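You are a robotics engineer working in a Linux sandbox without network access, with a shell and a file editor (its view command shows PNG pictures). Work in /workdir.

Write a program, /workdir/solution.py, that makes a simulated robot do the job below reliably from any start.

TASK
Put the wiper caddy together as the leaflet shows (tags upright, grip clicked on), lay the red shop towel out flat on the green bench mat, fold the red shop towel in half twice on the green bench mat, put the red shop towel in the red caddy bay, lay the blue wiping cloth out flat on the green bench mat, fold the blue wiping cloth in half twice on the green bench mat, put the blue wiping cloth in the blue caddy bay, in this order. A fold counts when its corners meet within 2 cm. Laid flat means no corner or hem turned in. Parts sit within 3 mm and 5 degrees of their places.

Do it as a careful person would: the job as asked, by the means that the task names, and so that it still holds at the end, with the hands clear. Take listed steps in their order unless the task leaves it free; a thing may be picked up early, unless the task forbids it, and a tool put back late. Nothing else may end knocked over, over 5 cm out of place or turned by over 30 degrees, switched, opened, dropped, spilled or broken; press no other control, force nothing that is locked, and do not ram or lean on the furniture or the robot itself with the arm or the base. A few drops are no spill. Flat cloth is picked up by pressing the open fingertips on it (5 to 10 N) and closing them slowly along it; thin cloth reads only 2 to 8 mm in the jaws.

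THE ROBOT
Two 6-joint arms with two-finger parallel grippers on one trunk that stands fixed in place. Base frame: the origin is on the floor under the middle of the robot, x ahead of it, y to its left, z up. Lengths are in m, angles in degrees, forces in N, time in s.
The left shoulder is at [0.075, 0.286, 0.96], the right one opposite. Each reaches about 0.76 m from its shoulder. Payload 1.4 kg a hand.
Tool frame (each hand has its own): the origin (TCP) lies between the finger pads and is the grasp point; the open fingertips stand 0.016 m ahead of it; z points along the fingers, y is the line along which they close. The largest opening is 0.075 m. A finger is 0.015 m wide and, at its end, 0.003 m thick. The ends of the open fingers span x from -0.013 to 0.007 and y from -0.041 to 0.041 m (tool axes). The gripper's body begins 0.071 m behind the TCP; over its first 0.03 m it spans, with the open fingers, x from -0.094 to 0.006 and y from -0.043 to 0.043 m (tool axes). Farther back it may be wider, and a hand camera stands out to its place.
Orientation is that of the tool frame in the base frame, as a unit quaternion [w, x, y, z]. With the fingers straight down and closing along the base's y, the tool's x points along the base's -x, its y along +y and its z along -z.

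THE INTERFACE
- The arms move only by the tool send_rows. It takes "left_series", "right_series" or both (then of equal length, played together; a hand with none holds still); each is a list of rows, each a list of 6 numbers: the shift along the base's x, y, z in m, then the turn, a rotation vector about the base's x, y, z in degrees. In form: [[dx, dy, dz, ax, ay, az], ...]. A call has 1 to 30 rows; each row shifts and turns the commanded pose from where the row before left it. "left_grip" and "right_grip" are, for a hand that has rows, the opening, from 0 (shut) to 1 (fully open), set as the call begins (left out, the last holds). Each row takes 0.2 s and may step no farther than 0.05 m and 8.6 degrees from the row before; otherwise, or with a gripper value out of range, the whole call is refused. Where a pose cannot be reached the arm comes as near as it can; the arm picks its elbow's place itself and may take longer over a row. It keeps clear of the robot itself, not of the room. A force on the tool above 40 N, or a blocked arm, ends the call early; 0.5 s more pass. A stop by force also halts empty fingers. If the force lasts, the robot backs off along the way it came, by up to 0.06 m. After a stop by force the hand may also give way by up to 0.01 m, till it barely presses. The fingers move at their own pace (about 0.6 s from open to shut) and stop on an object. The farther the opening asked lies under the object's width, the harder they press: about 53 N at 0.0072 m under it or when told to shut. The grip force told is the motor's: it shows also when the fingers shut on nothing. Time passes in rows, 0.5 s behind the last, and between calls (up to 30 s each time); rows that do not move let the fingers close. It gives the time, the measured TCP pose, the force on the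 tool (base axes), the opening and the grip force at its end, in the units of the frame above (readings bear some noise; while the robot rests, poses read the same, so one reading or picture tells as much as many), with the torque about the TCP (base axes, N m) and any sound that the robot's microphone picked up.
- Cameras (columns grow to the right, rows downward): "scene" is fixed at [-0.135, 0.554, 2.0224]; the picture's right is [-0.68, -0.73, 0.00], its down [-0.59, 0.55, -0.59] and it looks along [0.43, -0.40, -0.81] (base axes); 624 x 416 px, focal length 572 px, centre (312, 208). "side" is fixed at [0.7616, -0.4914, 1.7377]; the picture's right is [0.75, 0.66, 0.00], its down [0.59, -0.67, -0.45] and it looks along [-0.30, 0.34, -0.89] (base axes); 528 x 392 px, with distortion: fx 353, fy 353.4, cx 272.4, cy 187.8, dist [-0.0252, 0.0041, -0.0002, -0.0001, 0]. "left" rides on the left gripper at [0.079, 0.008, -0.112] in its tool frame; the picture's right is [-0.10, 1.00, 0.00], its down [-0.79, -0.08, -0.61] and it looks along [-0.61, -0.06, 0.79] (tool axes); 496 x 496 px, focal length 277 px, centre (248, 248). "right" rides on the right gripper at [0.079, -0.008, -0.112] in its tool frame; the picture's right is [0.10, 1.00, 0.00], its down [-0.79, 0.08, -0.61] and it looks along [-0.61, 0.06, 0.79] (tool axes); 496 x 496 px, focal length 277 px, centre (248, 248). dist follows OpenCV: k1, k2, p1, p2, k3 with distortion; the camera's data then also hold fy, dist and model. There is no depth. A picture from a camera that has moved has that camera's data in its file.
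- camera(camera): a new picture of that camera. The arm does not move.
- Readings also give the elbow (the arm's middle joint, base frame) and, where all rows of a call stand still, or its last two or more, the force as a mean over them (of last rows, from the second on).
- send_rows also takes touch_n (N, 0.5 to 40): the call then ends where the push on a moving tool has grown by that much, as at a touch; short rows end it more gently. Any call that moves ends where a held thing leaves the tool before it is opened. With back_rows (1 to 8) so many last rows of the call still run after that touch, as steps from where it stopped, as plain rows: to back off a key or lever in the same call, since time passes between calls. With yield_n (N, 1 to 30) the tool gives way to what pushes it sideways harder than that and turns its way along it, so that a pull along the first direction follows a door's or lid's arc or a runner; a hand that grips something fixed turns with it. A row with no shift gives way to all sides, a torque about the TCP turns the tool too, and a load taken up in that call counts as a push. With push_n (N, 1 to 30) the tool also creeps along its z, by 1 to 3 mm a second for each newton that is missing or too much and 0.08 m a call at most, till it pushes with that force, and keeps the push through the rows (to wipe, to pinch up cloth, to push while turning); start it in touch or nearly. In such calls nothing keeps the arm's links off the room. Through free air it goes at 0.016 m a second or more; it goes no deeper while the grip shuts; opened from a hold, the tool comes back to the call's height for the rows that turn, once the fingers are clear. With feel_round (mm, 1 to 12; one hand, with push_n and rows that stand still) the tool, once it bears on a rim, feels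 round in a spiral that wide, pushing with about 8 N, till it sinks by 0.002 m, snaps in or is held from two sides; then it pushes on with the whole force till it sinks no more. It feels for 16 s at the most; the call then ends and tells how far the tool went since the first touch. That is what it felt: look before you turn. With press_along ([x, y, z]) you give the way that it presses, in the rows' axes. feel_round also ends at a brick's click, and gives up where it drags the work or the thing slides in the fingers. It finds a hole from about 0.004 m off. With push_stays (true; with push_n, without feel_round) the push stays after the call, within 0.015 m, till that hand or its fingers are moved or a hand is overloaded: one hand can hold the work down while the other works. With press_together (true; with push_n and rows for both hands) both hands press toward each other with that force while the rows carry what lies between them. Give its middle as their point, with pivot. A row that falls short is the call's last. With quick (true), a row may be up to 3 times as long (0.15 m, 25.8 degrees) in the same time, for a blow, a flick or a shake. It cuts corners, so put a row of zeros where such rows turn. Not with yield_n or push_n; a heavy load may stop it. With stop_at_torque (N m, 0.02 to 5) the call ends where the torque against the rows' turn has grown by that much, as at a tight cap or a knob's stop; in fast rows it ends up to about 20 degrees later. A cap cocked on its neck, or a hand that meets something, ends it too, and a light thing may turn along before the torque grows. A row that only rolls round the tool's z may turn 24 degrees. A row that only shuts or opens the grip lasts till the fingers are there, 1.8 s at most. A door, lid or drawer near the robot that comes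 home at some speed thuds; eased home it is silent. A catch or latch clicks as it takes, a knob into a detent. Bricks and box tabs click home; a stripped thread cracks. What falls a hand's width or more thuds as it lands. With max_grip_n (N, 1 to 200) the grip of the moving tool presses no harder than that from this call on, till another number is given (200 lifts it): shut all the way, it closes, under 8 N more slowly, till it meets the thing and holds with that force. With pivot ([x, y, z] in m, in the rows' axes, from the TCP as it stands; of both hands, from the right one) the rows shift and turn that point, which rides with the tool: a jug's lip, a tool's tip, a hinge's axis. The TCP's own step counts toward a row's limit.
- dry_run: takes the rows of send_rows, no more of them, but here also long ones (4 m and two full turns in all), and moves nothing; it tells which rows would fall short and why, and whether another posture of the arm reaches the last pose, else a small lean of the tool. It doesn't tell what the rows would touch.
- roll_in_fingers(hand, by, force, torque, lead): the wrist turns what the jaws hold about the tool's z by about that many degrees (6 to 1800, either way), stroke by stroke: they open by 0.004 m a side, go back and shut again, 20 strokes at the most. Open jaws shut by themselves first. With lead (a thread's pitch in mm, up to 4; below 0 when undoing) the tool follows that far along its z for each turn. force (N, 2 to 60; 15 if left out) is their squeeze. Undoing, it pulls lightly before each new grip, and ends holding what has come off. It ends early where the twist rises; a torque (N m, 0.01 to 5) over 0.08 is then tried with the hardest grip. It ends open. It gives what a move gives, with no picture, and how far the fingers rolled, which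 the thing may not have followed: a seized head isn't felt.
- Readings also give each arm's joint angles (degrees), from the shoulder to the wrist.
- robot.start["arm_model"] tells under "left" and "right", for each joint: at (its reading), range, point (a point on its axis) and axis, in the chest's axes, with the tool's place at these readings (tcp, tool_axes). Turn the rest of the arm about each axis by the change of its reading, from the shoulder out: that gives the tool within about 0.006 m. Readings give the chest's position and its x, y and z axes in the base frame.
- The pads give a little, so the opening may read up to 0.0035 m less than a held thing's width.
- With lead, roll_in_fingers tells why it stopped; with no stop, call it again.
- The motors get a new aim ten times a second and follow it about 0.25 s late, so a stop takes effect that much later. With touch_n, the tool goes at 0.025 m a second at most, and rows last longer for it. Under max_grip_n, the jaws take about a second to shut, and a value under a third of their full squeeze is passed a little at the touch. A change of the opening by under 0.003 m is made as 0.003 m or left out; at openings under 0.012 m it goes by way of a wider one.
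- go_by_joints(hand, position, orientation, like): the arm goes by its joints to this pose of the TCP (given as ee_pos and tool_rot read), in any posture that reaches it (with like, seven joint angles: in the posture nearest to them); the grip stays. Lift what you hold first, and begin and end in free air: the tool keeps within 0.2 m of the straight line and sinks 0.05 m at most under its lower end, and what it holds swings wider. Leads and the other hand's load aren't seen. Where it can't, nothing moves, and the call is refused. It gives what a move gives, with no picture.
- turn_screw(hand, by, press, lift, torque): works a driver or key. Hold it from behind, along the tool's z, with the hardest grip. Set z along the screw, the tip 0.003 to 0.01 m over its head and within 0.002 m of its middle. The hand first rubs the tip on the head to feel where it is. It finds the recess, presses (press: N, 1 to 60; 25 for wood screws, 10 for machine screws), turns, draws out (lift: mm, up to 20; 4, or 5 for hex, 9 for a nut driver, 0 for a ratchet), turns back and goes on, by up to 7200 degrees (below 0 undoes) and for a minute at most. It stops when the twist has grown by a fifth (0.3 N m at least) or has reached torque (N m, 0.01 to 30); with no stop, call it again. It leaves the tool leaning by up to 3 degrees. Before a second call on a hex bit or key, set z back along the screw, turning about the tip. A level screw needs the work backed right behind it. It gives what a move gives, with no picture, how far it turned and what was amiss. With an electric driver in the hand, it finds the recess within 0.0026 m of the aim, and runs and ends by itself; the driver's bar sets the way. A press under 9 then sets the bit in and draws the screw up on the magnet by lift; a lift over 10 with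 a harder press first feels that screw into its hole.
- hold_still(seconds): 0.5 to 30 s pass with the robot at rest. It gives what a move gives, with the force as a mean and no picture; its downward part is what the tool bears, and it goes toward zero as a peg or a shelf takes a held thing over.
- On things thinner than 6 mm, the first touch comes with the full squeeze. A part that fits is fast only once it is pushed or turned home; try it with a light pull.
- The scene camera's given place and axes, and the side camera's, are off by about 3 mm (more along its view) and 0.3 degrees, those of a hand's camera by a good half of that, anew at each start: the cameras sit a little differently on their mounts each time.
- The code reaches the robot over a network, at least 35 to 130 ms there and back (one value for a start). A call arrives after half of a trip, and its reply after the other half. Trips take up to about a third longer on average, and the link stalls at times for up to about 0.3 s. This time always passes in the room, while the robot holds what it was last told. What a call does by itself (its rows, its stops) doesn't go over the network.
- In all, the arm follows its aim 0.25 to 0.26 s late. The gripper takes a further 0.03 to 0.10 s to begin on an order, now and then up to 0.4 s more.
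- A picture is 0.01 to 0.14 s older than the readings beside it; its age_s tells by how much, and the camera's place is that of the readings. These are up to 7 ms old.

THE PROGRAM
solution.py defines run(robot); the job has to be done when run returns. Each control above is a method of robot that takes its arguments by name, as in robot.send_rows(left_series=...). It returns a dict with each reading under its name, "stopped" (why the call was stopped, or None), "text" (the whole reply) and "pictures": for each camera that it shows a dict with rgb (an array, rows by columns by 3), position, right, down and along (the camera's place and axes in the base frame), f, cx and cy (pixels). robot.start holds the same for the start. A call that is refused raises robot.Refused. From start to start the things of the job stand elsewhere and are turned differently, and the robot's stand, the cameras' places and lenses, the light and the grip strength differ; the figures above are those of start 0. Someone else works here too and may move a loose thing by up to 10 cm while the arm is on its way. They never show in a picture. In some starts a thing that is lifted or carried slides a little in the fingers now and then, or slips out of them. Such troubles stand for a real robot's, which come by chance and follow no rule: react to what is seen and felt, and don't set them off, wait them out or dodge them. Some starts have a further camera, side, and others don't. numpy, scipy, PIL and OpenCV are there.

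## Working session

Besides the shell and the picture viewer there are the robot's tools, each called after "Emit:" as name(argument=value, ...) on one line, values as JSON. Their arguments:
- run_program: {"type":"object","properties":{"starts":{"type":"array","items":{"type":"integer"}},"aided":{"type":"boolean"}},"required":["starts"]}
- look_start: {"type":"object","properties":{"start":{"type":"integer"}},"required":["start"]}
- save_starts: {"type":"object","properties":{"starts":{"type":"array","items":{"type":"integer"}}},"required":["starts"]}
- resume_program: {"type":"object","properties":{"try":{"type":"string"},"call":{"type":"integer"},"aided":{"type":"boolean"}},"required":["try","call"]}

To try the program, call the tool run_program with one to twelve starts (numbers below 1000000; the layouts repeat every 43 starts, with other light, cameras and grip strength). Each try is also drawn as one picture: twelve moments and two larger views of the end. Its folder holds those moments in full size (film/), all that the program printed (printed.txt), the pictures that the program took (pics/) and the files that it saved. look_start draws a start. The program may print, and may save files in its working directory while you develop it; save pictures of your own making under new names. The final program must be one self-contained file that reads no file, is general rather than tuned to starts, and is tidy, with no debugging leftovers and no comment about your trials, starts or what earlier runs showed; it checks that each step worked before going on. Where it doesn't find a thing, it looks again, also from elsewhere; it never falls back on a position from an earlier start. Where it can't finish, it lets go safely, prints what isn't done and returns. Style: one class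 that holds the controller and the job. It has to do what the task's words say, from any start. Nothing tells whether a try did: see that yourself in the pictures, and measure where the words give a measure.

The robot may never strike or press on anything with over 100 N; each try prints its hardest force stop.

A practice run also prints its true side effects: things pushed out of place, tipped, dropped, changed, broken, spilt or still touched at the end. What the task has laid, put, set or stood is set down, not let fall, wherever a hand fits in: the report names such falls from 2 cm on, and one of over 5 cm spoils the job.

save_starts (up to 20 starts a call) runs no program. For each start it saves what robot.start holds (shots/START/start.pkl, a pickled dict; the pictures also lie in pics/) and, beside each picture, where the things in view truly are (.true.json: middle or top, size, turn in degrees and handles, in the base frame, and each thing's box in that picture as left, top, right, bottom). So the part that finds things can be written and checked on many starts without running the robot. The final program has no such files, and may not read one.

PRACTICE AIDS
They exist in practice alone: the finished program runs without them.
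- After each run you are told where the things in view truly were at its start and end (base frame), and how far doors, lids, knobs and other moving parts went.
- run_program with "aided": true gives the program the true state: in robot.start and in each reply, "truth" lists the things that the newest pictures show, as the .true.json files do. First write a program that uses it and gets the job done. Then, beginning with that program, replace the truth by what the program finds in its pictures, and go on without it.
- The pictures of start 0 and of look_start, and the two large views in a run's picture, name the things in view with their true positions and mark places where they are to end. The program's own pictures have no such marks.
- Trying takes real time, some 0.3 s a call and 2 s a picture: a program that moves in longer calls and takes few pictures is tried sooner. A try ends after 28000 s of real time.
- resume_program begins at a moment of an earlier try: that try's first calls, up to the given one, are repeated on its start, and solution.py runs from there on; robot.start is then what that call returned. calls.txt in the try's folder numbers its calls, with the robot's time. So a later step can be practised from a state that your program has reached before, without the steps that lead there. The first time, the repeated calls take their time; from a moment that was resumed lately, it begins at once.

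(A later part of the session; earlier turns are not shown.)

```bash
cd /workdir; cat src/20_core.py
```

```text
class CaddyJob:
    """The controller for both arms, and the job that it does with them."""

    def __init__(self, robot):
        self.robot = robot
        self.reading = robot.start
        self.bench = (BENCH_HEIGHT * Z, np.eye(3))
        self.caddy = self.leaflet = None
        self.parts = {}
        self.empty_bays = list(BAY_X)
        self.overview = []
        self.random = np.random.default_rng(0)
        self.command = {hand: self.read_pose(hand) for hand in HANDS}
        self.joints = {hand: arm_joints(hand, self.command[hand])[0] for hand in HANDS}
        self.play = {hand: np.zeros(6) for hand in HANDS}
        self.error = {hand: np.zeros(len(ERROR_SPREAD)) for hand in HANDS}
        self.doubt = {hand: np.diag(ERROR_SPREAD ** 2) for hand in HANDS}
        self.mount_shift = {hand: np.zeros(3) for hand in HANDS}
        self.mount = {hand: compose(inverse(self.read_pose(hand)), self.given_camera(robot.start['pictures'][hand]))
                      for hand in HANDS}
        self.gains = dict.fromkeys(robot.start['pictures'])
        self.fixed = {name: None for name in robot.start['pictures'] if name not in HANDS}

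    # ------------------------------------------------------------ where the hands are

    def read_pose(self, hand):
        """The tool's pose in the base frame as the motors tell it."""
        w, x, y, z = self.reading[hand + '_tool_rot']
        return np.array(self.reading[hand + '_ee_pos'], float), Rotation.from_quat([x, y, z, w]).as_matrix()

    def to_bench(self, hand, pose):
        """Where the tool truly is when the motors read this pose."""
        error = error_terms(hand, pose, self.play[hand]) @ self.error[hand]
        return compose(inverse(self.bench), nudged(pose, error))

    def to_motors(self, hand, pose, rounds=2):
        """What the motors read when the tool truly has this pose."""
        read = true = compose(self.bench, pose)
        for _ in range(rounds):
            read = nudged(true, -error_terms(hand, read, self.play[hand]) @ self.error[hand])
        return read

    def pose(self, hand):
        return self.to_bench(hand, self.read_pose(hand))

    def aim(self, hand):
        return self.to_bench(hand, self.command[hand])

    def trail(self, hand):
        """How far the tool lags behind its command."""
        return self.aim(hand)[0] - self.pose(hand)[0]

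    def opening(self, hand):
        return self.reading[hand + '_opening']

    def shoulder(self, hand):
        return carried(inverse(self.bench), ARM_FOOT * [1, SIDE[hand], 1])

    def bearing(self, hand, point):
        return heading(point - self.shoulder(hand))

    def room(self, hand, pose):
        """The least room, in degrees, that a joint has left at this pose."""
        return np.degrees(arm_joints(hand, self.to_motors(hand, pose, 1))[1])

    def within_reach(self, hand, pose, room=2.0, ahead=0.0):
        """The pose, leaning toward or away from the shoulder as little as the arm needs,
        about the point that lies so far ahead of the TCP."""
        read = self.to_motors(hand, pose, 1)
        axis = np.radians(toward(self.bearing(hand, pose[0] - pose[1] @ WRIST_TO_TCP) - 90))
        best = -np.inf, 0
        for lean in sorted(range(-40, 91, 2), key=abs):
            leaning = nudged(read, np.r_[0, 0, 0, lean * self.bench[1] @ axis], carried(read, ahead * Z))
            left = np.degrees(arm_joints(hand, leaning)[1])
            if left >= min(room, best[0] + 0.5):
                best = left, lean
            if left >= room:
                break
        return nudged(pose, np.r_[0, 0, 0, best[1] * axis], carried(pose, ahead * Z))

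    def balls(self, hand, pose):
        centres, radii = arm_balls(hand, compose(self.bench, pose))
        return carried(inverse(self.bench), centres), radii

    def trunk_gap(self, hand, pose):
        centres, radii = arm_balls(hand, compose(self.bench, pose))
        return (np.maximum(centres[:, 0] - TRUNK_FRONT, centres[:, 2] - TRUNK_TOP) - radii)[:len(HAND_BALLS) + 2].min()

    def pushing(self, hand, pose, force):
        """The command under which the soft joints hold this pose while the fingertips exert the force."""
        axes, points, tool = arm_axes(hand, arm_joints(hand, self.to_motors(hand, pose))[0])
        give = np.cross(axes, carried(tool, FINGERTIP * Z) - points) @ (self.bench[1] @ force) / JOINT_STIFFNESS
        return self.to_bench(hand, nudged(tool, give @ np.c_[np.cross(axes, tool[0] - points), axes]))

    def arm_gap(self, poses):
        """The least distance between the two arms; a hand that is not named stays where it is."""
        return ball_gap(*[self.balls(hand, poses.get(hand) or self.pose(hand)) for hand in HANDS])

    def clear_of_each_other(self, poses):
        """The poses, leaning apart about their fingertips as little as the arms need."""
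        for lean in range(0, 50, 2):
            leaning = {hand: nudged(pose, np.r_[0, 0, 0, np.radians(lean) * toward(-90 - 75 * SIDE[hand])],
                                    carried(pose, FINGERTIP * Z)) for hand, pose in poses.items()}
            if self.arm_gap(leaning) > 0.012:
                return leaning
        return poses

    def reach_down(self, hand, point, yaw=None, room=4.0):
        """The most upright pose at a point; the yaw follows the arm unless it is given."""
        point = np.asarray(point, float)
        yaw = self.bearing(hand, point) if yaw is None else yaw
        return self.within_reach(hand, (point, hand_rotation(yaw)), room)

    def tips(self, hand):
        return carried(self.pose(hand), FINGERTIP * Z)

    def tips_pose(self, hand, point, rotation):
        """A pose with the fingertips at a point, as near the rotation as the arm can reach."""
        return self.within_reach(hand, (point - FINGERTIP * rotation[:, 2], rotation), 4.0, FINGERTIP)

    # ------------------------------------------------------------ moving

    def send(self, paths, openings=None, **options):
        """Run the hands through poses given as the motors read them; tells whether they got through."""
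        count = len(next(iter(paths.values())))
        for part in np.array_split(np.arange(count), -(-count // 30)):
            poses = {hand: [self.command[hand]] + [path[i] for i in part] for hand, path in paths.items()}
            arguments = dict(options)
            for hand, path in poses.items():
                arguments[hand + '_series'] = [np.r_[b[0] - a[0], np.degrees(to_rotvec(b[1] @ a[1].T))].tolist()
                                               for a, b in zip(path, path[1:])]
            for hand, width in (openings or {}).items():
                arguments[hand + '_grip'] = float(np.clip(width / FULL_OPENING, 0, 1))
            self.note(self.robot.send_rows(**arguments))
            short = re.search(r'\brows? (\d+)', self.reading['text'])
            for hand, path in poses.items():
                if 'lies on the row' in self.reading['text']:
                    line = [nudged(a, share * np.r_[b[0] - a[0], to_rotvec(b[1] @ a[1].T)])
                            for a, b in zip(path, path[1:]) for share in np.linspace(0, 1, 21)]
                    self.command[hand] = min(line, key=lambda pose: length(pose[0] - self.reading[hand + '_ee_pos']))
                elif self.reading['stopped']:
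                    self.command[hand] = self.read_pose(hand)
                else:
                    self.command[hand] = path[min(int(short.group(1)), len(part))] if short else path[-1]
                    lack = re.search(hand + r' hand out of reach.*?short by ([\d.]+) m and ([\d.]+) deg', self.reading['text'])
                    if lack:
                        way = twist_between(self.command[hand], self.read_pose(hand)).reshape(2, 3)
                        share = np.minimum(1, np.array(lack.groups(), float) * [1, np.pi / 180] / (length(way) + 1e-9))
                        self.command[hand] = nudged(self.command[hand], (way * share[:, None]).ravel())
            if self.reading['stopped'] or short:
                return False
        return True

    def note(self, reading):
        """Take in a reading, and follow on which side of its backlash each joint lies."""
        self.reading = reading
        for hand in HANDS:
            q = arm_joints(hand, self.read_pose(hand))[0]
            self.play[hand] = np.clip(self.play[hand] + (q - self.joints[hand]) / 0.004, -1, 1)
            self.joints[hand] = q

    def wrist_state(self, hand, pose):
        """Swing and yaw of a pose, the yaw counted so that the wrist never has to pass its stop."""
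        swing, yaw = swing_and_yaw(pose[1])
        middle = self.bearing(hand, pose[0] - pose[1] @ WRIST_TO_TCP)
        return np.r_[np.degrees(swing), middle + wrap(yaw - middle)]

    def move(self, goals, speed=0.2, spin=38.0, openings=None, rest=0, **options):
        """Move each hand in straight lines to its pose, or through its list of poses."""
        routes = {hand: [self.aim(hand)] + (goal if isinstance(goal, list) else [goal]) for hand, goal in goals.items()}
        paths = {hand: [] for hand in routes}
        for leg in range(len(next(iter(routes.values()))) - 1):
            ends = {hand: [np.r_[pose[0], self.wrist_state(hand, pose)] for pose in route[leg:leg + 2]]
                    for hand, route in routes.items()}
            seconds = max(max(length(b[:3] - a[:3]) / speed, length(b[3:] - a[3:]) / spin) for a, b in ends.values())
            rows = int(seconds / 0.2 + 0.98) or 1
            for row in range(rows):
                poses = {}
                for hand, (a, b) in ends.items():
                    state = a + (b - a) * (row + 1) / rows
                    rotation = from_rotvec(np.radians(state[3:6])) @ hand_rotation(state[6])
                    out = (state[:3] - self.shoulder(hand)) * [1, 1, 0]
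                    position = state[:3] + max(0, NEAREST_REACH - length(out)) * unit(out)
                    poses[hand] = self.within_reach(hand, (position, rotation), 1.0)
                for hand, pose in self.clear_of_each_other(poses).items():
                    paths[hand].append(self.inside_stops(hand, self.to_motors(hand, pose)))
        paths = self.subdivided(paths, 3 if options.get('quick') else 1)
        return self.send({hand: path + path[-1:] * rest for hand, path in paths.items()}, openings, **options)

    @staticmethod
    def inside_stops(hand, pose):
        q, room = arm_joints(hand, pose)
        return pose if room >= 0 else arm_axes(hand, np.clip(q, *JOINT_RANGE.T))[2]

    def move_on(self, goals, **options):
        """A short move that allows for how far each tool now trails its command."""
        trail = {hand: twist_between(self.pose(hand), self.aim(hand)) for hand in goals}
        return self.move({hand: [nudged(pose, trail[hand]) for pose in (goal if isinstance(goal, list) else [goal])]
                          for hand, goal in goals.items()}, **options)

    def subdivided(self, paths, allowance):
        """The paths with further rows put in wherever a step is too long for one."""
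        last = {hand: self.command[hand] for hand in paths}
        finer = {hand: [] for hand in paths}
        for poses in zip(*paths.values()):
            steps = {hand: np.r_[pose[0] - last[hand][0], to_rotvec(pose[1] @ last[hand][1].T)]
                     for hand, pose in zip(paths, poses)}
            rows = 1 + int(max(max(length(s[:3]) / 0.049, length(s[3:]) / 0.148) for s in steps.values()) / allowance)
            for hand, step in steps.items():
                finer[hand] += [nudged(last[hand], step * (row + 1) / rows) for row in range(rows)]
                last[hand] = finer[hand][-1]
        return finer

    def follow(self, steps, **options):
        """Move through steps, each of which gives a pose for every hand that takes part."""
        return self.move({hand: [step[hand] for step in steps] for hand in steps[0]}, **options)

    def shift(self, hands, shift, **options):
        return self.move({hand: shifted(self.aim(hand), shift) for hand in hands}, **options)

    def set_fingers(self, openings, rows=1, **options):
        return self.send({hand: [self.command[hand]] * rows for hand in openings}, openings, **options)

    def park_pose(self, hand):
        return self.reach_down(hand, at_height(self.shoulder(hand) + 0.24 * toward(35 * SIDE[hand]), 0.25))

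    def park(self, *hands):
        self.move({hand: self.park_pose(hand) for hand in hands})

    # ------------------------------------------------------------ seeing

    @staticmethod
    def given_camera(picture):
        axes = np.array([picture['right'], picture['down'], picture['along']], float).T
        return np.array(picture['position'], float), Rotation.from_matrix(axes).as_matrix()

    def make_view(self, name, picture):
        """A picture with its colour masks and the best known place of its camera."""
        lens = picture.get('dist')
        if self.gains[name] is None:
            self.gains[name] = white_balance(picture['rgb'])
        image = picture['rgb'].astype(np.float32) * (1 if self.gains[name] is None else self.gains[name])
        view = {'name': name, 'image': image, **colour_masks(image),
                'focus': np.array([picture['f'], picture.get('fy', picture['f'])], float),
                'centre': np.array([picture['cx'], picture['cy']], float) - 0.5,
                'lens': np.zeros(2) if lens is None else np.array(lens[:2], float)}
        if name in HANDS:
            view['tool'] = self.to_bench(name, compose(self.given_camera(picture), inverse(self.mount[name])))
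            view['camera'] = compose(view['tool'], shifted(self.mount[name], self.mount_shift[name]))
        else:
            view['camera'] = self.fixed[name] or compose(inverse(self.bench), self.given_camera(picture))
        balls = [ball for hand in HANDS if hand != name for ball in zip(*self.balls(hand, self.pose(hand)))]
        view['clear'] = 1 - hidden_pixels(view, self.opening(name) if name in HANDS else 0, balls)
        return view

    def picture(self, name):
        return self.make_view(name, self.robot.camera(camera=name)['pictures'][name])

    def look(self, hand):
        """A picture from a hand, placed by the mat and the caddy in it; the arm's error is learnt from that.
        If it shows the mat far from where that is expected, the arm is given time to settle."""
        terms = np.kron(np.eye(2), self.bench[1].T) @ error_terms(hand, self.read_pose(hand), self.play[hand])
        for patience in (2, 3, 4, 0):
            view = self.picture(hand)
            fits = []
            for doubt in (self.doubt[hand], self.doubt[hand] + np.diag(ERROR_SPREAD ** 2)):
                if not fits or fits[0]['strays'] > 0.2 * fits[0]['support']:
                    covariance = terms @ doubt @ terms.T + np.diag(POSE_NOISE ** 2)
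                    fits.append({'doubt': doubt, 'covariance': covariance, **self.register(view, view['tool'][0], covariance)})
            fit = fits[-1] if fits[-1]['support'] > 1.15 * fits[0]['support'] + 25 else fits[0]
            if fit is fits[0] or not patience:
                break
            say('ASTRAY', [(f['support'], f['strays']) for f in fits], np.degrees(fit['twist'][3:]).round(1))
            self.note(self.robot.hold_still(seconds=patience))
        if fit is fits[0] and length(self.read_pose(hand)[0] - self.command[hand][0]) > 0.016:
            self.command[hand] = self.read_pose(hand)
        spread = fit['doubt'] @ terms.T
        gain = np.linalg.solve(np.eye(6) + fit['information'] @ fit['covariance'], fit['information'])
        self.error[hand] = self.error[hand] + spread @ np.linalg.solve(fit['covariance'], fit['twist'])
        self.doubt[hand] = fit['doubt'] - spread @ ((gain + gain.T) / 2) @ spread.T
        self.caddy = fit['caddy']
        return {**view, 'tool': nudged(view['tool'], fit['twist']), 'camera': fit['camera'], 'caddy moved': fit['caddy moved'], 'support': fit['support']}

    def open_edges(self, view, colour):
        """The outline points of a colour that the caddy's walls and parts do not cause."""
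        pixels = outline_points(view, view[colour])
        if self.caddy is None or not len(pixels):
            return pixels
        parts = covered(view, [box_corners(place, PART_SIZE[name]) for name, place in self.parts.items()])
        pixels = pixels[sample(parts, pixels) == 0]
        at_rim = carried(inverse(self.caddy), on_plane(view, pixels, CADDY_TOP))[:, :2]
        outside = (abs(at_rim) - CADDY_HALF).max(1)
        return pixels[outside > 0.015] if colour == 'green' else pixels[outside < -0.012]

    def register(self, view, about, covariance):
        """Fit the camera's place, and the caddy's, to the edges of the mat and the bays' coloured floors.
        The fit also tells how many of the mat's edge points support it, and how many stray."""
        edges = {colour: self.open_edges(view, colour) for colour in ['green'] + self.empty_bays}

        def places(x):
            return nudged(view['camera'], x[:6], about), self.caddy and nudged(self.caddy, np.array([x[6], x[7], 0, 0, 0, x[8]]))

        def misfit(x):
            camera, caddy = places(x)
            off = [rectangle_misfit(view, edges['green'], camera, (MAT_TOP * Z, np.eye(3)), MAT_HALF)]
            return np.concatenate(off + [rectangle_misfit(view, edges[colour], camera, bay_floor(caddy, colour), PATCH_HALF) + 0.2
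                                         for colour in self.empty_bays if caddy])

        joint = np.diag(np.r_[np.zeros(6), 0.002, 0.002, 0.01] ** 2)
        joint[:6, :6] = covariance
        widest = max(4.0, 1.5 * view['focus'][0] * np.sqrt(np.diag(covariance)[3:].max()))
        scales = np.r_[np.geomspace(widest, 0.7, int(4 * np.log(widest / 0.7))), 0.7]
        x, information, off = robust_fit(misfit, joint, scales)
        if (abs(off) < 1).sum() < 40:
            x, information = 0 * x, 0 * information
        on_mat, on_floors = np.split(abs(off) < 1.5, [len(edges['green'])])
        loose = information[6:, 6:] + np.linalg.inv(joint[6:, 6:])
        return {'twist': x[:6], 'camera': places(x)[0], 'caddy': places(x)[1], 'support': on_mat.sum(), 'strays': (~on_mat).sum(),
                'information': information[:6, :6] - information[:6, 6:] @ np.linalg.solve(loose, information[6:, :6]),
                'caddy moved': (~on_floors).sum() > on_floors.sum() + 25}

    @staticmethod
    def match_rectangles(views, rectangles, low, high, yaws):
        """The level pose that best lays coloured rectangles (colour, x of the middle, half size)
        over what the views show, and the share of them that is seen."""
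        step = 0.006
        grid = level_grid(low, high, step, PATCH_TOP)
        seen = {colour: np.max([sample(view[colour], project(view, grid)) for view in views], 0).astype(np.float32)
                for colour, _, _ in rectangles}
        around = level_grid([-0.27, -0.27], [0.271, 0.271], step, 0.0)
        best = None
        for yaw in yaws:
            score = 0
            for colour, middle, half in rectangles:
                off = (abs((around @ turn(Z, yaw))[..., :2] - [middle, 0]) - half).max(-1)
                kernel = (off < 0) - 0.5 * ((off >= 0) & (off < 0.025))
                score = score + cv2.filter2D(seen[colour], -1, kernel / (off < 0).sum(), borderType=cv2.BORDER_CONSTANT)
            if best is None or score.max() > best[0]:
                best = score.max(), at_height(grid.reshape(-1, 3)[score.argmax()], 0.0), turn(Z, yaw)
        return best[1:], best[0] / len(rectangles)

    def find_mat(self):
        """Set the bench frame on the green mat."""
        views = [self.picture(name) for name in self.fixed]
        for attempt in range(4):
            mat, share = self.match_rectangles(views, [('green', 0.0, MAT_HALF)], (0.0, -0.9), (1.0, 0.9), range(-42, 43, 3))
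            if share > 0.75:
                break
            hand = HANDS[attempt % 2]
            self.move({hand: self.reach_down(hand, [0.35, 0.1 * SIDE[hand] * (attempt // 2 * 2 + 1), 0.36])})
            views.append(self.picture(hand))
            self.park(hand)
        else:
            raise RuntimeError('the green mat is not to be seen')
        edges = [outline_points(view, view['green'], 2) for view in views]

        def place(x):
            return nudged(mat, np.array([x[0], x[1], 0, 0, 0, x[2]]))

        def misfit(x):
            return np.concatenate([rectangle_misfit(view, pixels, view['camera'], shifted(place(x), MAT_TOP * Z), MAT_HALF)
                                   for view, pixels in zip(views, edges)])

        self.bench = compose(self.bench, place(robust_fit(misfit, np.diag([0.02, 0.02, 0.05]) ** 2, [8, 6, 4, 4])[0]))

    def find_caddy(self):
        """Find the caddy by the coloured floors of its bays; gives a view of it."""
        bays = [(colour, x, PATCH_HALF) for colour, x in BAY_X.items()]
        for target in ((0.02, -0.25, 0), (0.1, -0.36, 0), (0.0, -0.14, 0)):
            self.fly({'right': self.view_pose('right', target, 0.46, 0, 14)})
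            self.caddy = None
            caddy, share = self.match_rectangles([self.look('right')], bays, (-0.35, -0.7), (0.45, 0.7), range(-180, 180, 4))
            if share > 0.6:
                self.caddy = caddy
                return self.look('right')
        raise RuntimeError('the caddy is not to be seen')

    def view_pose(self, hand, target, distance, yaw=None, slant=8.0):
        """A pose from which the hand's camera sees the target clear of the fingers, slant degrees off plumb."""
        target = np.asarray(target, float)
        yaw = self.bearing(hand, target) if yaw is None else yaw
        sight = turn(Y, -14) @ Z
        for lean in sorted(range(-45, 70, 3), key=abs):
            rotation = turn(toward(self.bearing(hand, target) - 90), lean) @ hand_rotation(yaw, slant - 14)
            pose = target - rotation @ (distance * sight + self.mount[hand][0]), rotation
            joints, room = arm_joints(hand, self.to_motors(hand, pose, 1))
            if room > 0.05 and joints[2] > STEADY_ELBOW and length((pose[0] - self.shoulder(hand))[:2]) > NEAREST_REACH + 0.02:
                return pose
        return self.reach_down(hand, target + (distance - 0.1) * Z)

    def calibrate(self):
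        """Find the mat and the caddy, and learn each arm's and each camera's error from pictures of them."""
        self.park(*HANDS)
        self.find_mat()
        views = []
        for hand in HANDS:
            ahead = self.bearing(hand, np.zeros(3))
            for target, distance, yaw, slant in (((0, 0, 0), 0.46, 0, 14), ((0.02, 0, 0), 0.36, 55, 14),
                                                 ((-0.03, 0, 0), 0.34, -55, 14), ((0, 0.12 * SIDE[hand], 0), 0.36, 0, 35)):
                self.move({hand: self.view_pose(hand, target, distance, ahead + yaw, slant)})
                views.append(self.look(hand))
            if hand == 'left':
                self.park(hand)
        views = [views[0], views[4], self.find_caddy()]
        self.park('right')
        for name in self.fixed:
            view = self.picture(name)
            fit = self.register(view, view['camera'][0], np.diag([0.012] * 3 + [0.008] * 3) ** 2)
            self.fixed[name] = view['camera'] = fit['camera']
            views.append(view)
        self.leaflet = search_leaflet(views)
```

```bash
cd /workdir; cat src/40_cloth.py; cat src/60_job.py src/90_run.py
```

```text
    # ------------------------------------------------------------ finding and pinching cloth

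    def survey(self, colour):
        """The shape of a cloth on the mat, from both hands' cameras."""
        self.move({hand: self.within_reach(hand, (np.array([-0.13, 0.13 * SIDE[hand], 0.33]),
                                                  hand_rotation(-20 * SIDE[hand])), 4.0) for hand in HANDS},
                  openings=dict.fromkeys(HANDS, 0.0))
        views = [self.look(hand) for hand in HANDS]
        if views[1]['caddy moved']:
            self.find_caddy()
        return self.whole_cloth(colour, views)

    def whole_cloth(self, colour, views):
        """The cloth's shape, with further looks at whatever part of it the views miss; None if it is nowhere
        to be seen but on its bay's floor, which has its colour."""
        places = [(-0.08, 0.33), (0.17, 0.33), (0.0, 0.0), self.caddy[0][:2], (0.05, 0.45), (0.2, 0.1)]
        alike = [box_corners(bay_floor(self.caddy, colour), np.r_[2 * PATCH_HALF, 0]),
                 box_corners(self.seat_of(colour + ' tag'), PART_SIZE[colour + ' tag'])]
        for place in places + [None]:
            cloth = cloth_shape(colour, [{**view, colour: view[colour] > covered(view, alike)} for view in views])
            if place is None or cloth and len(cloth['unseen']) < 4:
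                return cloth
            if cloth:
                place = 0.7 * cloth['unseen'][len(cloth['unseen']) // 2] + 0.3 * cloth['middle']
            hand = 'left' if place[1] > -0.02 else 'right'
            self.move({hand: self.view_pose(hand, at_height(place, 0), 0.4), OTHER[hand]: self.park_pose(OTHER[hand])})
            views.append(self.look(hand))

    @staticmethod
    def on_cloth(point, rotation):
        """The pose at which the fingertips' lowest edge lies on flat cloth at a point."""
        height = CLOTH_TOP + max(-0.007 * rotation[2, 0], 0.013 * rotation[2, 0])
        return at_height(point, height) - FINGERTIP * rotation[:, 2], rotation

    def over_cloth(self, hand, point, height, yaw, lean, tilt=np.zeros(3)):
        """A pose with the fingertips at a height over flat cloth, leaning less where the trunk is in the way."""
        for lean in np.arange(lean, -31, -5):
            pose = shifted(self.on_cloth(point, tipped(tilt) @ hand_rotation(yaw, lean)), height * Z)
            pose = self.within_reach(hand, pose, 2.0, FINGERTIP)
            if self.trunk_gap(hand, pose) > 0.027:
                break
        return pose

    def stances(self, hand, choices, opening):
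        """For choices of (cost, yaw, points): the ways to set both fingertips level on the cloth
        at those points, as (cost, poses, the arm's balls at each), cheapest first."""
        found = []
        for (cost, yaw, points), lean in itertools.product(choices, range(-30, 51, 10)):
            poses = [self.on_cloth(point, hand_rotation(yaw, lean)) for point in points]
            if arm_joints(hand, compose(self.bench, poses[0]))[1] > -0.2:
                room = min(self.room(hand, pose) for pose in poses)
                if room > 3:
                    found.append((cost + (lean / 22) ** 2 + max(0, 12 - room) / 10, poses))
        clear = ((cost, poses, [self.balls(hand, pose) for pose in poses])
                 for cost, poses in sorted(found, key=lambda stance: stance[0])
                 if all(self.trunk_gap(hand, pose) > 0.035 and self.gap_to_things(hand, pose, opening) > 0.008 for pose in poses))
        return list(itertools.islice(clear, 45))

    def pinch_stances(self, hand, cloth, target, width, yaw=None):
        """The stances for pinching near a target, with the ridge along yaw if that is given."""
        ahead = self.bearing(hand, at_height(target, 0))
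        first = ahead if yaw is None else ahead + wrap(yaw - ahead, 180)
        choices = []
        for off in range(-165, 181, 15):
            spot = pinch_spot(cloth, target, first + off, width)
            cost = length(spot - target) / 0.012 + abs(off) / 120 + (0 if yaw is None else abs(wrap(off, 180)) / 14)
            choices.append((cost, first + off, [spot]))
        return self.stances(hand, choices, width)

    @staticmethod
    def best_stance(stances, gap=0.03):
        """Of each hand's stances the cheapest that keep the arms apart: their poses (None if there are none) and cost."""
        for chosen in sorted(itertools.product(*stances.values()), key=lambda chosen: sum(stance[0] for stance in chosen)):
            if len(chosen) == 1 or min(map(ball_gap, chosen[0][2], chosen[1][2])) > gap:
                return {hand: stance[1] for hand, stance in zip(stances, chosen)}, sum(stance[0] for stance in chosen)
        return None, np.inf

    def slide(self, legs, force):
        """Press the fingertips on what lies under them and slide it along legs, each of which is a path for every hand."""
        trail = {hand: self.trail(hand) for hand in legs[0]}
        self.press({hand: path[0] for hand, path in legs[0].items()}, force)
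        say('STROKE on', [((self.pose(h)[0] - p[0][0]) * 1000).round() for h, p in legs[0].items()])
        for paths in legs:
            ways = {hand: unit(path[-1][0] - path[0][0]) for hand, path in paths.items()}
            if not self.move({hand: [shifted(self.pushing(hand, pose, force * (0.9 * ways[hand] - Z)), trail[hand]) for pose in path[1:]]
                              for hand, path in paths.items()}, speed=0.06):
                return
            lack = {hand: np.clip((path[-1][0] - self.pose(hand)[0]) @ ways[hand], 0, 0.015) for hand, path in paths.items()}
            if max(lack.values()) > 0.003:
                self.move({hand: shifted(self.aim(hand), lack[hand] * ways[hand]) for hand in paths}, speed=0.05)
            say('STROKE off', [((self.pose(h)[0] - paths[h][-1][0]) * 1000).round() for h in paths])

    def stroke(self, legs, opening, force):
        """Come down from above, slide along the legs and lift off; tells whether the hands got there."""
        say('STROKE', opening, {h: self.wrist_state(h, p[0]).round().tolist() for h, p in legs[0].items()})
        self.plan({hand: path[0] for hand, path in legs[0].items()})
        if not self.hover({hand: shifted(path[0], 0.015 * unit(path[0][0] - path[-1][0])) for hand, path in legs[0].items()}, opening):
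            return False
        self.slide(legs, force)
        self.lift_off(legs[0])
        return True

    def lift_off(self, hands):
        self.move({hand: [shifted(self.pose(hand), rise * Z) for rise in (0.012, 0.06)] for hand in hands}, speed=0.12)

    def hover(self, poses, opening):
        """Bring the hands to just above poses on the bench."""
        height = max(0.1, min(self.pose(hand)[0][2] for hand in poses) - 0.18)
        return self.move({hand: [shifted(pose, height * Z), shifted(pose, 0.014 * Z)] for hand, pose in poses.items()},
                         openings=dict.fromkeys(poses, opening), max_grip_n=200)

    def holds_cloth(self, hands):
        return all(0.0008 < self.opening(hand) < 0.025 for hand in hands)

    def press(self, poses, force):
        """Set the fingertips down at the poses and press on the bench."""
        trail = {hand: self.aim(hand)[0] - self.pose(hand)[0] for hand in poses}
        return self.move({hand: [shifted(pose, trail[hand]), shifted(self.pushing(hand, pose, -force * Z), trail[hand])]
                          for hand, pose in poses.items()}, speed=0.035)

    def nip(self, poses):
        """Press the open fingertips on the cloth and close them; gives the hands that have caught nothing."""
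        self.press(poses, PINCH_FORCE)
        self.set_fingers(dict.fromkeys(poses, 0.0))
        return [hand for hand in poses if not self.holds_cloth([hand])]

    def pinch(self, poses, middle, width=PINCH_WIDTH):
        """Pinch up the cloth, after a miss again nearer its middle; tells whether every hand has caught it."""
        poses, empty = dict(poses), list(poses)
        if not self.hover(poses, width):
            return False
        for attempt in range(3):
            self.nip({hand: poses[hand] for hand in empty})
            empty = [hand for hand in poses if not self.holds_cloth([hand])]
            if not empty or attempt == 2:
                break
            self.move({hand: shifted(poses[hand], 0.02 * Z) for hand in empty}, openings=dict.fromkeys(empty, 0.015))
            for hand in empty:
                poses[hand] = shifted(poses[hand], 0.006 * unit(at_height(middle - poses[hand][0][:2], 0)))
            self.move({hand: [shifted(poses[hand], rise * Z) for rise in (0.03, 0.014)] for hand in empty},
                      openings=dict.fromkeys(empty, width + 0.004 * attempt))
        self.move({hand: shifted(pose, 0.03 * Z) for hand, pose in poses.items()}, speed=0.1, openings=dict.fromkeys(poses, 0.0))
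        return self.holds_cloth(poses)

    def unpinch(self, poses, width):
        """Press the fingertips down and open them, which draws the pinched ridges flat."""
        self.press(poses, 3)
        self.set_fingers(dict.fromkeys(poses, width))
        self.lift_off(poses)

    def let_go(self, hands, width=0.03):
        self.set_fingers(dict.fromkeys(hands, width))
        self.shift(hands, 0.08 * Z)

    def put_down(self, hands):
        """Give up a grip: lower whatever cloth the hands hold, and let go of it."""
        self.move({hand: shifted(self.pose(hand), (0.012 - self.tips(hand)[2]) * Z) for hand in hands}, speed=0.08)
        self.let_go(hands)
        return False

    # ------------------------------------------------------------ the job

    def withdraw(self):
        """Set down whatever the hands still hold, and take them clear of the work."""
        for hand in HANDS:
            if self.reading[hand + '_grip_force'] > 3 and self.opening(hand) > 0.001:
                self.fly({hand: self.reach_down(hand, [0, 0.08 * SIDE[hand], 0.1])}, CARRY_HEIGHT)
                self.shift([hand], -0.08 * Z, speed=0.05)
                self.let_go([hand], self.opening(hand) + 0.02)
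        self.fly({hand: self.park_pose(hand) for hand in HANDS})

    def work(self):
        """Do the steps of the job in their order, and tell which of them are left undone."""
        steps = [('find the mat and the caddy', self.calibrate, ())]
        steps += [(f'fit the {name}', self.assemble, (name,)) for name in PART_SIZE]
        steps += [(f'lay flat, fold and stow the {colour} cloth', self.put_away, (colour,)) for colour in BAY_X]
        for number, (_, step, arguments) in enumerate(steps):
            try:
                step(*arguments)
            except Exception as trouble:
                print(f'Stopped: {trouble}. Not done:', '; '.join(words for words, _, _ in steps[number:]))
                break
        else:
            print('The caddy is put together and both cloths lie folded in their bays.')
        self.withdraw()


def run(robot):
    CaddyJob(robot).work()
```

```bash
cd /workdir; sed -n 1,330p src/50_fold.py
```

```text
    # ------------------------------------------------------------ spreading a cloth

    def draw_out(self, cloth):
        """Lift a heap by a jutting corner and trail it across the mat; gives the places where it was let go."""
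        hand = 'left' if cloth['middle'][1] > 0.0 else 'right'
        choices = []
        for corner in cloth['corners']:
            for cost, poses, _ in self.pinch_stances(hand, cloth, corner['point'] + 0.02 * corner['inward'], 0.05)[:1]:
                merit = length(corner['point'] - cloth['middle']) + 0.06 * corner_merit(corner) - 0.012 * cost
                choices.append((merit + self.random.normal(0, 0.005), poses))
        choices = choices or self.pinch_stances(hand, cloth, cloth['middle'], 0.05)[:1]
        if not choices:
            raise RuntimeError(f"the {cloth['colour']} cloth is out of reach")
        return self.trail_over_mat(hand, max(choices, key=lambda choice: choice[0])[1][0], cloth['middle'])

    def trail_over_mat(self, hand, pose, middle):
        """Pinch a cloth with one hand and trail it across the mat; gives the places where it was let go."""
        self.park(OTHER[hand])
        self.plan({hand: pose})
        if self.pinch({hand: pose}, middle, 0.05):
            side = SIDE[hand]
            route = [at_height(0.6 * middle + 0.4 * pose[0][:2], 0.4), (0, -0.13 * side, 0.41),
                     (0, 0.12 * side, 0.06), (0, 0.01 + 0.15 * side, 0.026)]
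            self.move({hand: [self.reach_down(hand, point) for point in route]})
        self.let_go([hand], 0.05)
        return [self.tips(hand)[:2]]

    def plan_lay(self, cloth, handled):
        """Both hands' poses for pinching the ends of a hem, one not handled just now if possible,
        and the way along x (1 or -1) that this hem faces; the poses are None if there is no such pair."""
        hems = [(merit * 0.45 ** sum(any(length(end['point'] - place) < 0.07 for place in handled) for end in ends), *ends)
                for merit, *ends in likely_hems(cloth)]
        best, plan = 0, (None, 0)
        swing = 100 if cloth['area'] < 0.045 or hem_faults(cloth)[2][1::2].min() > 0.015 else 55
        for merit, a, b in sorted(hems, key=lambda hem: -hem[0])[:5]:
            along = unit(b['point'] - a['point'])
            inward = np.array([-along[1], along[0]])
            ends = [end['point'] + 0.018 * end['inward'] + (PINCH_WIDTH / 2 + OVERHANG - 0.013) * inward for end in (a, b)]
            for left, right in (ends, ends[::-1]):
                if merit > best and abs(wrap(heading(left - right) - 90)) < swing:
                    poses, cost = self.best_stance({
                        'left': self.pinch_stances('left', cloth, left, PINCH_WIDTH, heading(right - left)),
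                        'right': self.pinch_stances('right', cloth, right, PINCH_WIDTH, heading(left - right))})
                    if merit / (1 + 0.1 * cost) > best:
                        best = merit / (1 + 0.1 * cost)
                        plan = {hand: path[0] for hand, path in poses.items()}, 1 if cross(inward, right - left) > 0 else -1
        return plan

    def lay_out(self, cloth, grips, way):
        """Lift the cloth by the ends of a hem, pull that taut and trail the cloth onto the mat. The hands then
        draw back, so that the hem comes to lie outward. Gives the places where the cloth was let go."""
        self.plan(grips)
        if not self.pinch(grips, cloth['middle']):
            self.put_down(HANDS)
            return [pose[0][:2] for pose in grips.values()]
        line = self.tips('left') - self.tips('right')
        swing = wrap(90 - heading(line))
        yaws = {hand: np.clip(self.wrist_state(hand, grips[hand])[3] + swing + 28 * SIDE[hand], -85, 85) - 28 * SIDE[hand]
                for hand in HANDS}
        leans = {'left': 16 * (yaws['left'] < -60), 'right': 6 * (yaws['right'] > 60)}
        landing = np.array([np.clip(self.bench[0][0] + way * 0.16, 0.245, 0.58) - self.bench[0][0],
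                            max(0, length(line) - 0.24) / 2, 0])
        ahead, hanging, width = way * X, CLOTH_SIDE - PINCH_WIDTH - OVERHANG, min(length(line), 0.3)
        trail = dict.fromkeys(HANDS, 0)

        def step(back, height, tilt=0):
            return {hand: shifted(self.over_cloth(hand, landing - back * ahead + SIDE[hand] * width / 2 * Y, height,
                                                  yaws[hand], leans[hand], tilt * ahead), trail[hand]) for hand in HANDS}

        self.follow([{hand: shifted(self.aim(hand), 0.08 * Z) for hand in HANDS}, step(0.22, hanging + 0.07)])
        trail = {hand: self.trail(hand) * [1, 0, 1] for hand in HANDS}
        if min(self.tips(hand)[2] for hand in HANDS) < hanging + 0.03:
            say('ACT held down')
            self.put_down(HANDS)
            return [pose[0][:2] for pose in grips.values()]
        for _ in range(5):
            width += 0.025
            self.follow([step(0.22, hanging + 0.07)], speed=0.1)
            reached = length(self.tips('left') - self.tips('right'))
            if width - reached > 0.015 or width > 0.3:
                break
        width = reached + 0.012
        say('PINCH width', round(reached, 3), [self.opening(hand) for hand in HANDS], way, yaws)
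        laid = self.follow([step(0.24, hanging + 0.015), step(0.195, hanging - 0.02), step(0.025, 0.035, -15), step(0, 0.018, -15),
                            step(0.014, 0.008, -12), step(0.022, 0.005, -6), step(0.03, 0.004)], speed=0.16)
        if not laid:
            self.put_down(HANDS)
        elif reached > 0.215 and max(map(self.opening, HANDS)) < 0.0032:
            trail, width = dict.fromkeys(HANDS, 0), reached
            self.unpinch(step(0.03, 0), PINCH_WIDTH + 0.004)
        else:
            say('NOWIPE')
            self.let_go(HANDS)
        return [np.array([0.11 * way, 0.12 * side]) for side in (1, -1)]

    def stretch(self, cloth, way):
        """Slide the hem that faces this way along x outward, keeping it taut, until the cloth is drawn tight;
        tells whether the hands could do that."""
        first, second, third, fourth = np.roll(hem_faults(cloth)[0], 2 - way, 0)
        sides = [second - first, third - second, fourth - third, first - fourth]
        turned = np.mean([wrap(heading(side), 90) for side in sides])
        outward, along = way * toward(turned / 2)[:2], way * toward(turned / 2 + 90)[:2]
        tight = CLOTH_SIDE + 0.01 + abs((third - fourth) @ outward) / 2
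        inset = (0.0045 + 0.0015 * way) * outward
        goal = way * np.clip(way * ((third + fourth) / 2 + tight * outward), [CLOTH_SIDE / 2 - 0.008, -0.016], [MAT_HALF - 0.006, 0.016])
        for opening in (0.064, 0.0):
            stances = {}
            for hand, tip, end in zip(HANDS[::-way], (first, second), (-along, along)):
                inner = cloth['outline'][length(cloth['outline'] - tip + 0.085 * end).argmin()]
                start = tip + (0.007 + opening / 2) * unit(inner - tip) - inset
                finish = goal + (CLOTH_SIDE / 2 - 0.002 - opening / 2) * end - inset
                finish += max(0, (start - finish) @ outward + 0.004) * outward
                points = [start, finish - 0.85 * ((finish - start) @ outward) * outward, finish]
                square = wrap(heading(inner - tip) + 90, 180)
                stances[hand] = self.stances(hand, [(abs(off) / 120, square + off, points)
                                                    for off in ([0] if opening else range(-105, 106, 15))], opening)
            paths = self.best_stance(stances, 0.017)[0]
            if paths:
                return self.stroke([paths], opening, 5.0 if opening else 3.5)
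        return False

    def comb(self, cloth, way):
        """Slide the hem that faces this way along x over the edge of the mat and back, so that the edge
        strips open what is turned under; tells whether the hands could do that."""
        corners, blunt = (np.roll(values, 2 - way, 0)[:2] for values in (cloth_corners(cloth), hem_faults(cloth)[1]))
        for opening, margin in ((0.045, 0.005), (0.0, 0.005), (0.0, 0.02)):
            stances = {}
            for hand, corner in zip(HANDS[::-way], corners):
                start = corner - [way * (0.022 + 1.4 * max(blunt.max(), 0.008)), SIDE[hand] * (0.012 + opening / 2)]
                out = np.array([way * max(MAT_HALF - margin, way * start[0] + 0.005), start[1]])
                stances[hand] = self.stances(hand, [(abs(yaw) / 120, yaw, [start, out, out - [way * 0.06, 0]])
                                                    for yaw in ([0] if opening else range(-105, 106, 15))], opening)
            paths = self.best_stance(stances, 0.017)[0]
            if paths:
                legs = [{hand: path[leg:leg + 2] for hand, path in paths.items()} for leg in (0, 1)]
                return self.stroke(legs, opening, 4.0 if opening else 2.8)
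        return False

    def pull_apart(self, cloth, side):
        """Slide the ends of the left (1) or right (-1) hem apart until it is tight; tells whether the hands could do that.
        The hand that reaches across comes and goes low, under the other arm."""
        tips = np.roll(hem_faults(cloth)[0], 1 - side, 0)[:2]
        along = unit(tips[1] - tips[0])
        inside = 0.012 * np.array([-along[1], along[0]])
        middle = np.clip(tips.mean(0), [-0.015, -1], [0.015, 1])
        routes = [[tip + inside - 0.006 * end, middle + inside + (CLOTH_SIDE / 2 - 0.002) * end]
                  for tip, end in zip(tips, (-along, along))]
        paths = min((self.best_stance({hand: self.stances(hand, [(abs(yaw) / 150, yaw, route) for yaw in range(-120, 121, 20)], 0.0)
                                       for hand, route in zip(hands, routes)}, 0.025)
                     for hands in (HANDS, HANDS[::-1])), key=lambda choice: choice[1])[0]
        if paths is None:
            return False
        self.plan({hand: path[0] for hand, path in paths.items()})
        aside = {hand: shifted(path[0], 0.035 * Z + 0.09 * (SIDE[hand] - side) * Y) for hand, path in paths.items()}
        ready = self.move({hand: [aside[hand], shifted(path[0], 0.016 * Z + 0.015 * unit(path[0][0] - path[1][0]))]
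                           for hand, path in paths.items()}, openings=dict.fromkeys(HANDS, 0.0))
        if ready:
            self.slide([paths], 3.5)
        self.move({hand: [shifted(self.pose(hand), 0.025 * Z), aside[hand]] for hand in HANDS}, speed=0.15)
        return ready

    def smooth(self, cloth, due, done):
        """Make the next stroke on a cloth that lies nearly open, and tell whether one was worth making. due lists
        the hems, by the way they face, that are to be drawn out next, and done the strokes since the cloth was laid."""
        _, blunt, short, _ = hem_faults(cloth)
        if len(done) >= STROKES or cloth['area'] < 0.042 or blunt.max() > 0.02 or abs(short[1::2] if due else short).max() > 0.033:
            return False
        last = {way: stroke for stroke, way in done if stroke != self.pull_apart}
        combs = [(self.comb, way) for way in (1, -1) if last.get(way) != self.comb and done.count((self.comb, way)) < 2]
        tucked = [comb for comb in combs if np.roll(blunt, 2 - comb[1])[:2].max() > 0.0065]
        if due:
            way = due.pop(0)
            strokes = [comb for comb in tucked if comb[1] == way] + [(self.stretch, way)]
        else:
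            strokes = [(self.pull_apart, side) for side in (1, -1) if short[1 - side] > 0.01]
            strokes += combs if strokes else [(self.stretch, 1), (self.stretch, -1)][::1 if short[3] > short[1] else -1]
            strokes = tucked + [stroke for stroke in strokes if done.count(stroke) < 1 + (stroke[0] == self.stretch)]
        for stroke, way in strokes:
            done.append((stroke, way))
            say('ACT', stroke.__name__[0].upper(), way)
            if stroke(cloth, way):
                if stroke == self.comb:
                    due[:] = -way, way
                return True
        return False

    def spread(self, cloth):
        """Lay a cloth out flat on the mat; gives it as it then lies."""
        colour, handled, due, done = cloth['colour'], [], [], []
        for _ in range(SPREAD_STEPS):
            if lies_flat(cloth):
                return cloth
            if abs(cloth['middle']).max() > MAT_HALF:
                handled, due, done = self.draw_out(cloth), [], []
            elif not self.smooth(cloth, due, done):
                grips, way = self.plan_lay(cloth, handled)
                say('ACT lay', way)
                handled = self.lay_out(cloth, grips, way) if grips else self.draw_out(cloth)
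                due, done = [-way, way] if grips else [], []
            cloth = self.survey(colour) or self.fetch_back(colour)
        raise RuntimeError(f'the {colour} cloth does not come to lie flat')

    # ------------------------------------------------------------ folding and stowing

    def fold_once(self, cloth):
        """Lift the flat cloth by the middle of its left and right hems, and trail it onto the mat away from the robot."""
        corners = cloth_corners(cloth)
        ends = {'left': corners[:2].mean(0), 'right': corners[2:].mean(0)}
        inward = {hand: unit(ends[OTHER[hand]] - ends[hand]) for hand in HANDS}
        paths = self.best_stance({hand: self.stances(hand, [(0, heading(inward[hand]), [ends[hand] + 0.017 * inward[hand]])], self.wide)
                                  for hand in HANDS})[0]
        grips = paths and {hand: path[0] for hand, path in paths.items()}
        if not (grips and self.hover(grips, self.wide)):
            return False
        self.plan(grips)
        if self.nip(grips):
            say('ACT miss')
            self.unpinch(grips, self.wide)
            return False
        self.move({hand: shifted(pose, 0.03 * Z) for hand, pose in grips.items()}, speed=0.1, openings=dict.fromkeys(HANDS, 0.0))
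        if not self.holds_cloth(HANDS):
            say('ACT lost')
            self.unpinch(grips, self.wide)
            return False
        width = length(self.tips('left') - self.tips('right'))
        hanging, spine = (CLOTH_SIDE - self.wide) / 2, np.clip(0.455 - self.bench[0][0], -0.02, 0.12)
        trail = dict.fromkeys(HANDS, 0)

        def step(along, height, tilt=0, stretch=0.012):
            return {hand: shifted(self.over_cloth(hand, (spine + along, 0.015 + SIDE[hand] * (width + stretch) / 2), height,
                                                  -90 * SIDE[hand], 11 + 7 * SIDE[hand], tilt * X), trail[hand]) for hand in HANDS}

        self.follow([{hand: shifted(self.aim(hand), 0.11 * Z) for hand in HANDS}, step(-hanging - 0.045, hanging + 0.02)], speed=0.12)
        self.shot('up1')
        trail = {hand: self.trail(hand) * [1, 0, 1] for hand in HANDS}
        self.follow([step(-hanging - 0.04, hanging + 0.006), step(0.01 - hanging, hanging - 0.015),
                     step(-0.03, 0.03, 35), step(0, 0.006, 35)], speed=0.1)
        held = self.holds_cloth(HANDS)
        self.follow([step(0, 0.009, 35, 0)], openings=dict.fromkeys(HANDS, 0.016), rest=1)
        self.follow([step(0.02, 0.025, 35, 0), step(0.02, 0.1, 18, 0)], speed=0.1)
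        return held

    def take_hems(self, colour, hem, ahead):
        """Pinch both hems of the strip with the right hand; gives the place, or None if that failed. Fingertips move
        only the layer that they stand on. So they push the upper hem back, raise a ridge in the lower one,
        draw the upper hem over that ridge again, and pinch the two together."""
        def at(inside, height=0.0):
            return self.over_cloth('right', hem + inside * ahead, height, heading(ahead), 20)

        def place():
            return (self.pose('right')[0] - at(0)[0]) @ np.c_[ahead, Z]

        def touch(inside, width):
            self.move({'right': [at(place()[0], 0.02), at(inside - 0.006, 0.02), at(inside, 0.012)]}, speed=0.1, openings={'right': width})
            trail = self.trail('right')
            self.press({'right': at(inside)}, 2.5)
            return trail

        def slide(goal, trail):
            way = np.sign(goal - place()[0])
            self.move({'right': shifted(self.pushing('right', at(goal), 2 * (0.6 * way * ahead - Z)), trail)}, speed=0.05)
            for _ in range(2):
                if (goal - place()[0]) * way > 0.003:
                    self.shift(['right'], (goal - place()[0]) * ahead, speed=0.05)
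            say('PINCH push', round((goal - place()[0]) * 1000, 1))

        def nip(trail, height):
            inside = place()[0]
            self.move({'right': shifted(self.pushing('right', at(inside), -PINCH_FORCE * Z), trail)}, speed=0.05)
            self.set_fingers({'right': 0.0})
            self.move({'right': at(inside, height)}, speed=0.08, openings={'right': 0.0})
            return inside

        self.hover({'right': at(HEM_HOLD)}, 0.042)
        lower, upper = hem_edges(self.picture('right'), colour, hem, ahead)
        overshoot = 0.0
        for _ in range(9):
            aim = (lower + HEM_HOLD if upper - lower > HEM_STEP else upper + 0.02) - overshoot
            trail = touch(aim, 0.042)
            inside, rise = place()
            overshoot = (overshoot + inside - aim) / 2
            lower, upper = hem_edges(self.picture('right'), colour, hem + np.clip(rise, -0.003, 0.002) * Z, ahead)
            say('PINCH probe', *(np.round(np.array([inside - lower, upper - lower, lower, rise, overshoot, aim]) * 1000, 1)))
            if lower > 0.025:
                break
            if upper - lower <= HEM_STEP and inside > upper + 0.008:
                slide(inside + HEM_STEP + 0.009 - (upper - lower), trail)
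            elif lower + 0.005 < inside < upper - 0.002:
                inside = nip(trail, 0.008)
                say('PINCH inner', self.opening('right'))
                if self.opening('right') < FOUR_LAYERS:
                    self.set_fingers({'right': 0.026}); self.shot('open', ['right'])
                    trail = touch(upper + 0.008, 0.026); self.shot('on', ['right'])
                    slide(lower + 0.012, trail); self.shot('back', ['right'])
                    inside = place()[0]
                    self.move({'right': shifted(self.pose('right'), 0.004 * Z)}, speed=0.05)
                    self.set_fingers({'right': 0.0}); self.shot('shut', ['right'])
                self.move({'right': at(inside, 0.025)}, speed=0.08)
                view = self.picture('right')
                below = hem + (lower + 0.004) * ahead + np.linspace(-0.01, 0.01, 9)[:, None] * np.cross(Z, ahead)
                say('PINCHH', self.opening('right'), sample(view[colour], project(view, below))); self.corners('hem')
                if self.opening('right') >= FOUR_LAYERS and sample(view[colour], project(view, below)).mean() < 0.3:
                    return hem + inside * ahead
                break
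        self.put_down(['right'])
        return None

    def fold_again(self, cloth):
        """Lift the strip by the middle of its hems and of its spine, and trail it onto the mat toward the right."""
        corners = np.c_[cloth_corners(cloth), np.full(4, CLOTH_TOP)]
        left = unit(corners[0] + corners[1] - corners[2] - corners[3])
        ahead, yaw = np.cross(left, Z), heading(left) - 90
        stances = self.stances('left', [(0, yaw, [corners[::3].mean(0) - 0.028 * ahead])], PINCH_WIDTH)
        if not stances:
            return False
        far = stances[0][1][0]
        self.park('left')
        hem = self.take_hems(cloth['colour'], corners[1:3].mean(0), ahead)
        if hem is None:
            return False
        turns = sorted(itertools.product(range(0, 61, 5), range(0, 46, 5), range(-30, 31, 15)),
                       key=lambda choice: np.hypot(choice[0], choice[1] - 20) + 0.7 * abs(choice[2]))
        aside = (shifted(self.on_cloth(hem, tipped(-tilt * left) @ hand_rotation(yaw + skew, lean)), 0.005 * Z)
                 for tilt, lean, skew in turns)
        aside = next((pose for pose in aside if self.room('right', pose) > 2 and self.arm_gap({'right': pose, 'left': far}) > 0.014
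                      and self.trunk_gap('right', pose) > 0.025 and self.gap_to_things('right', pose, 0) > 0.008), None)
        if aside is None:
            say('PINCH no room')
            return self.put_down(['right'])
```

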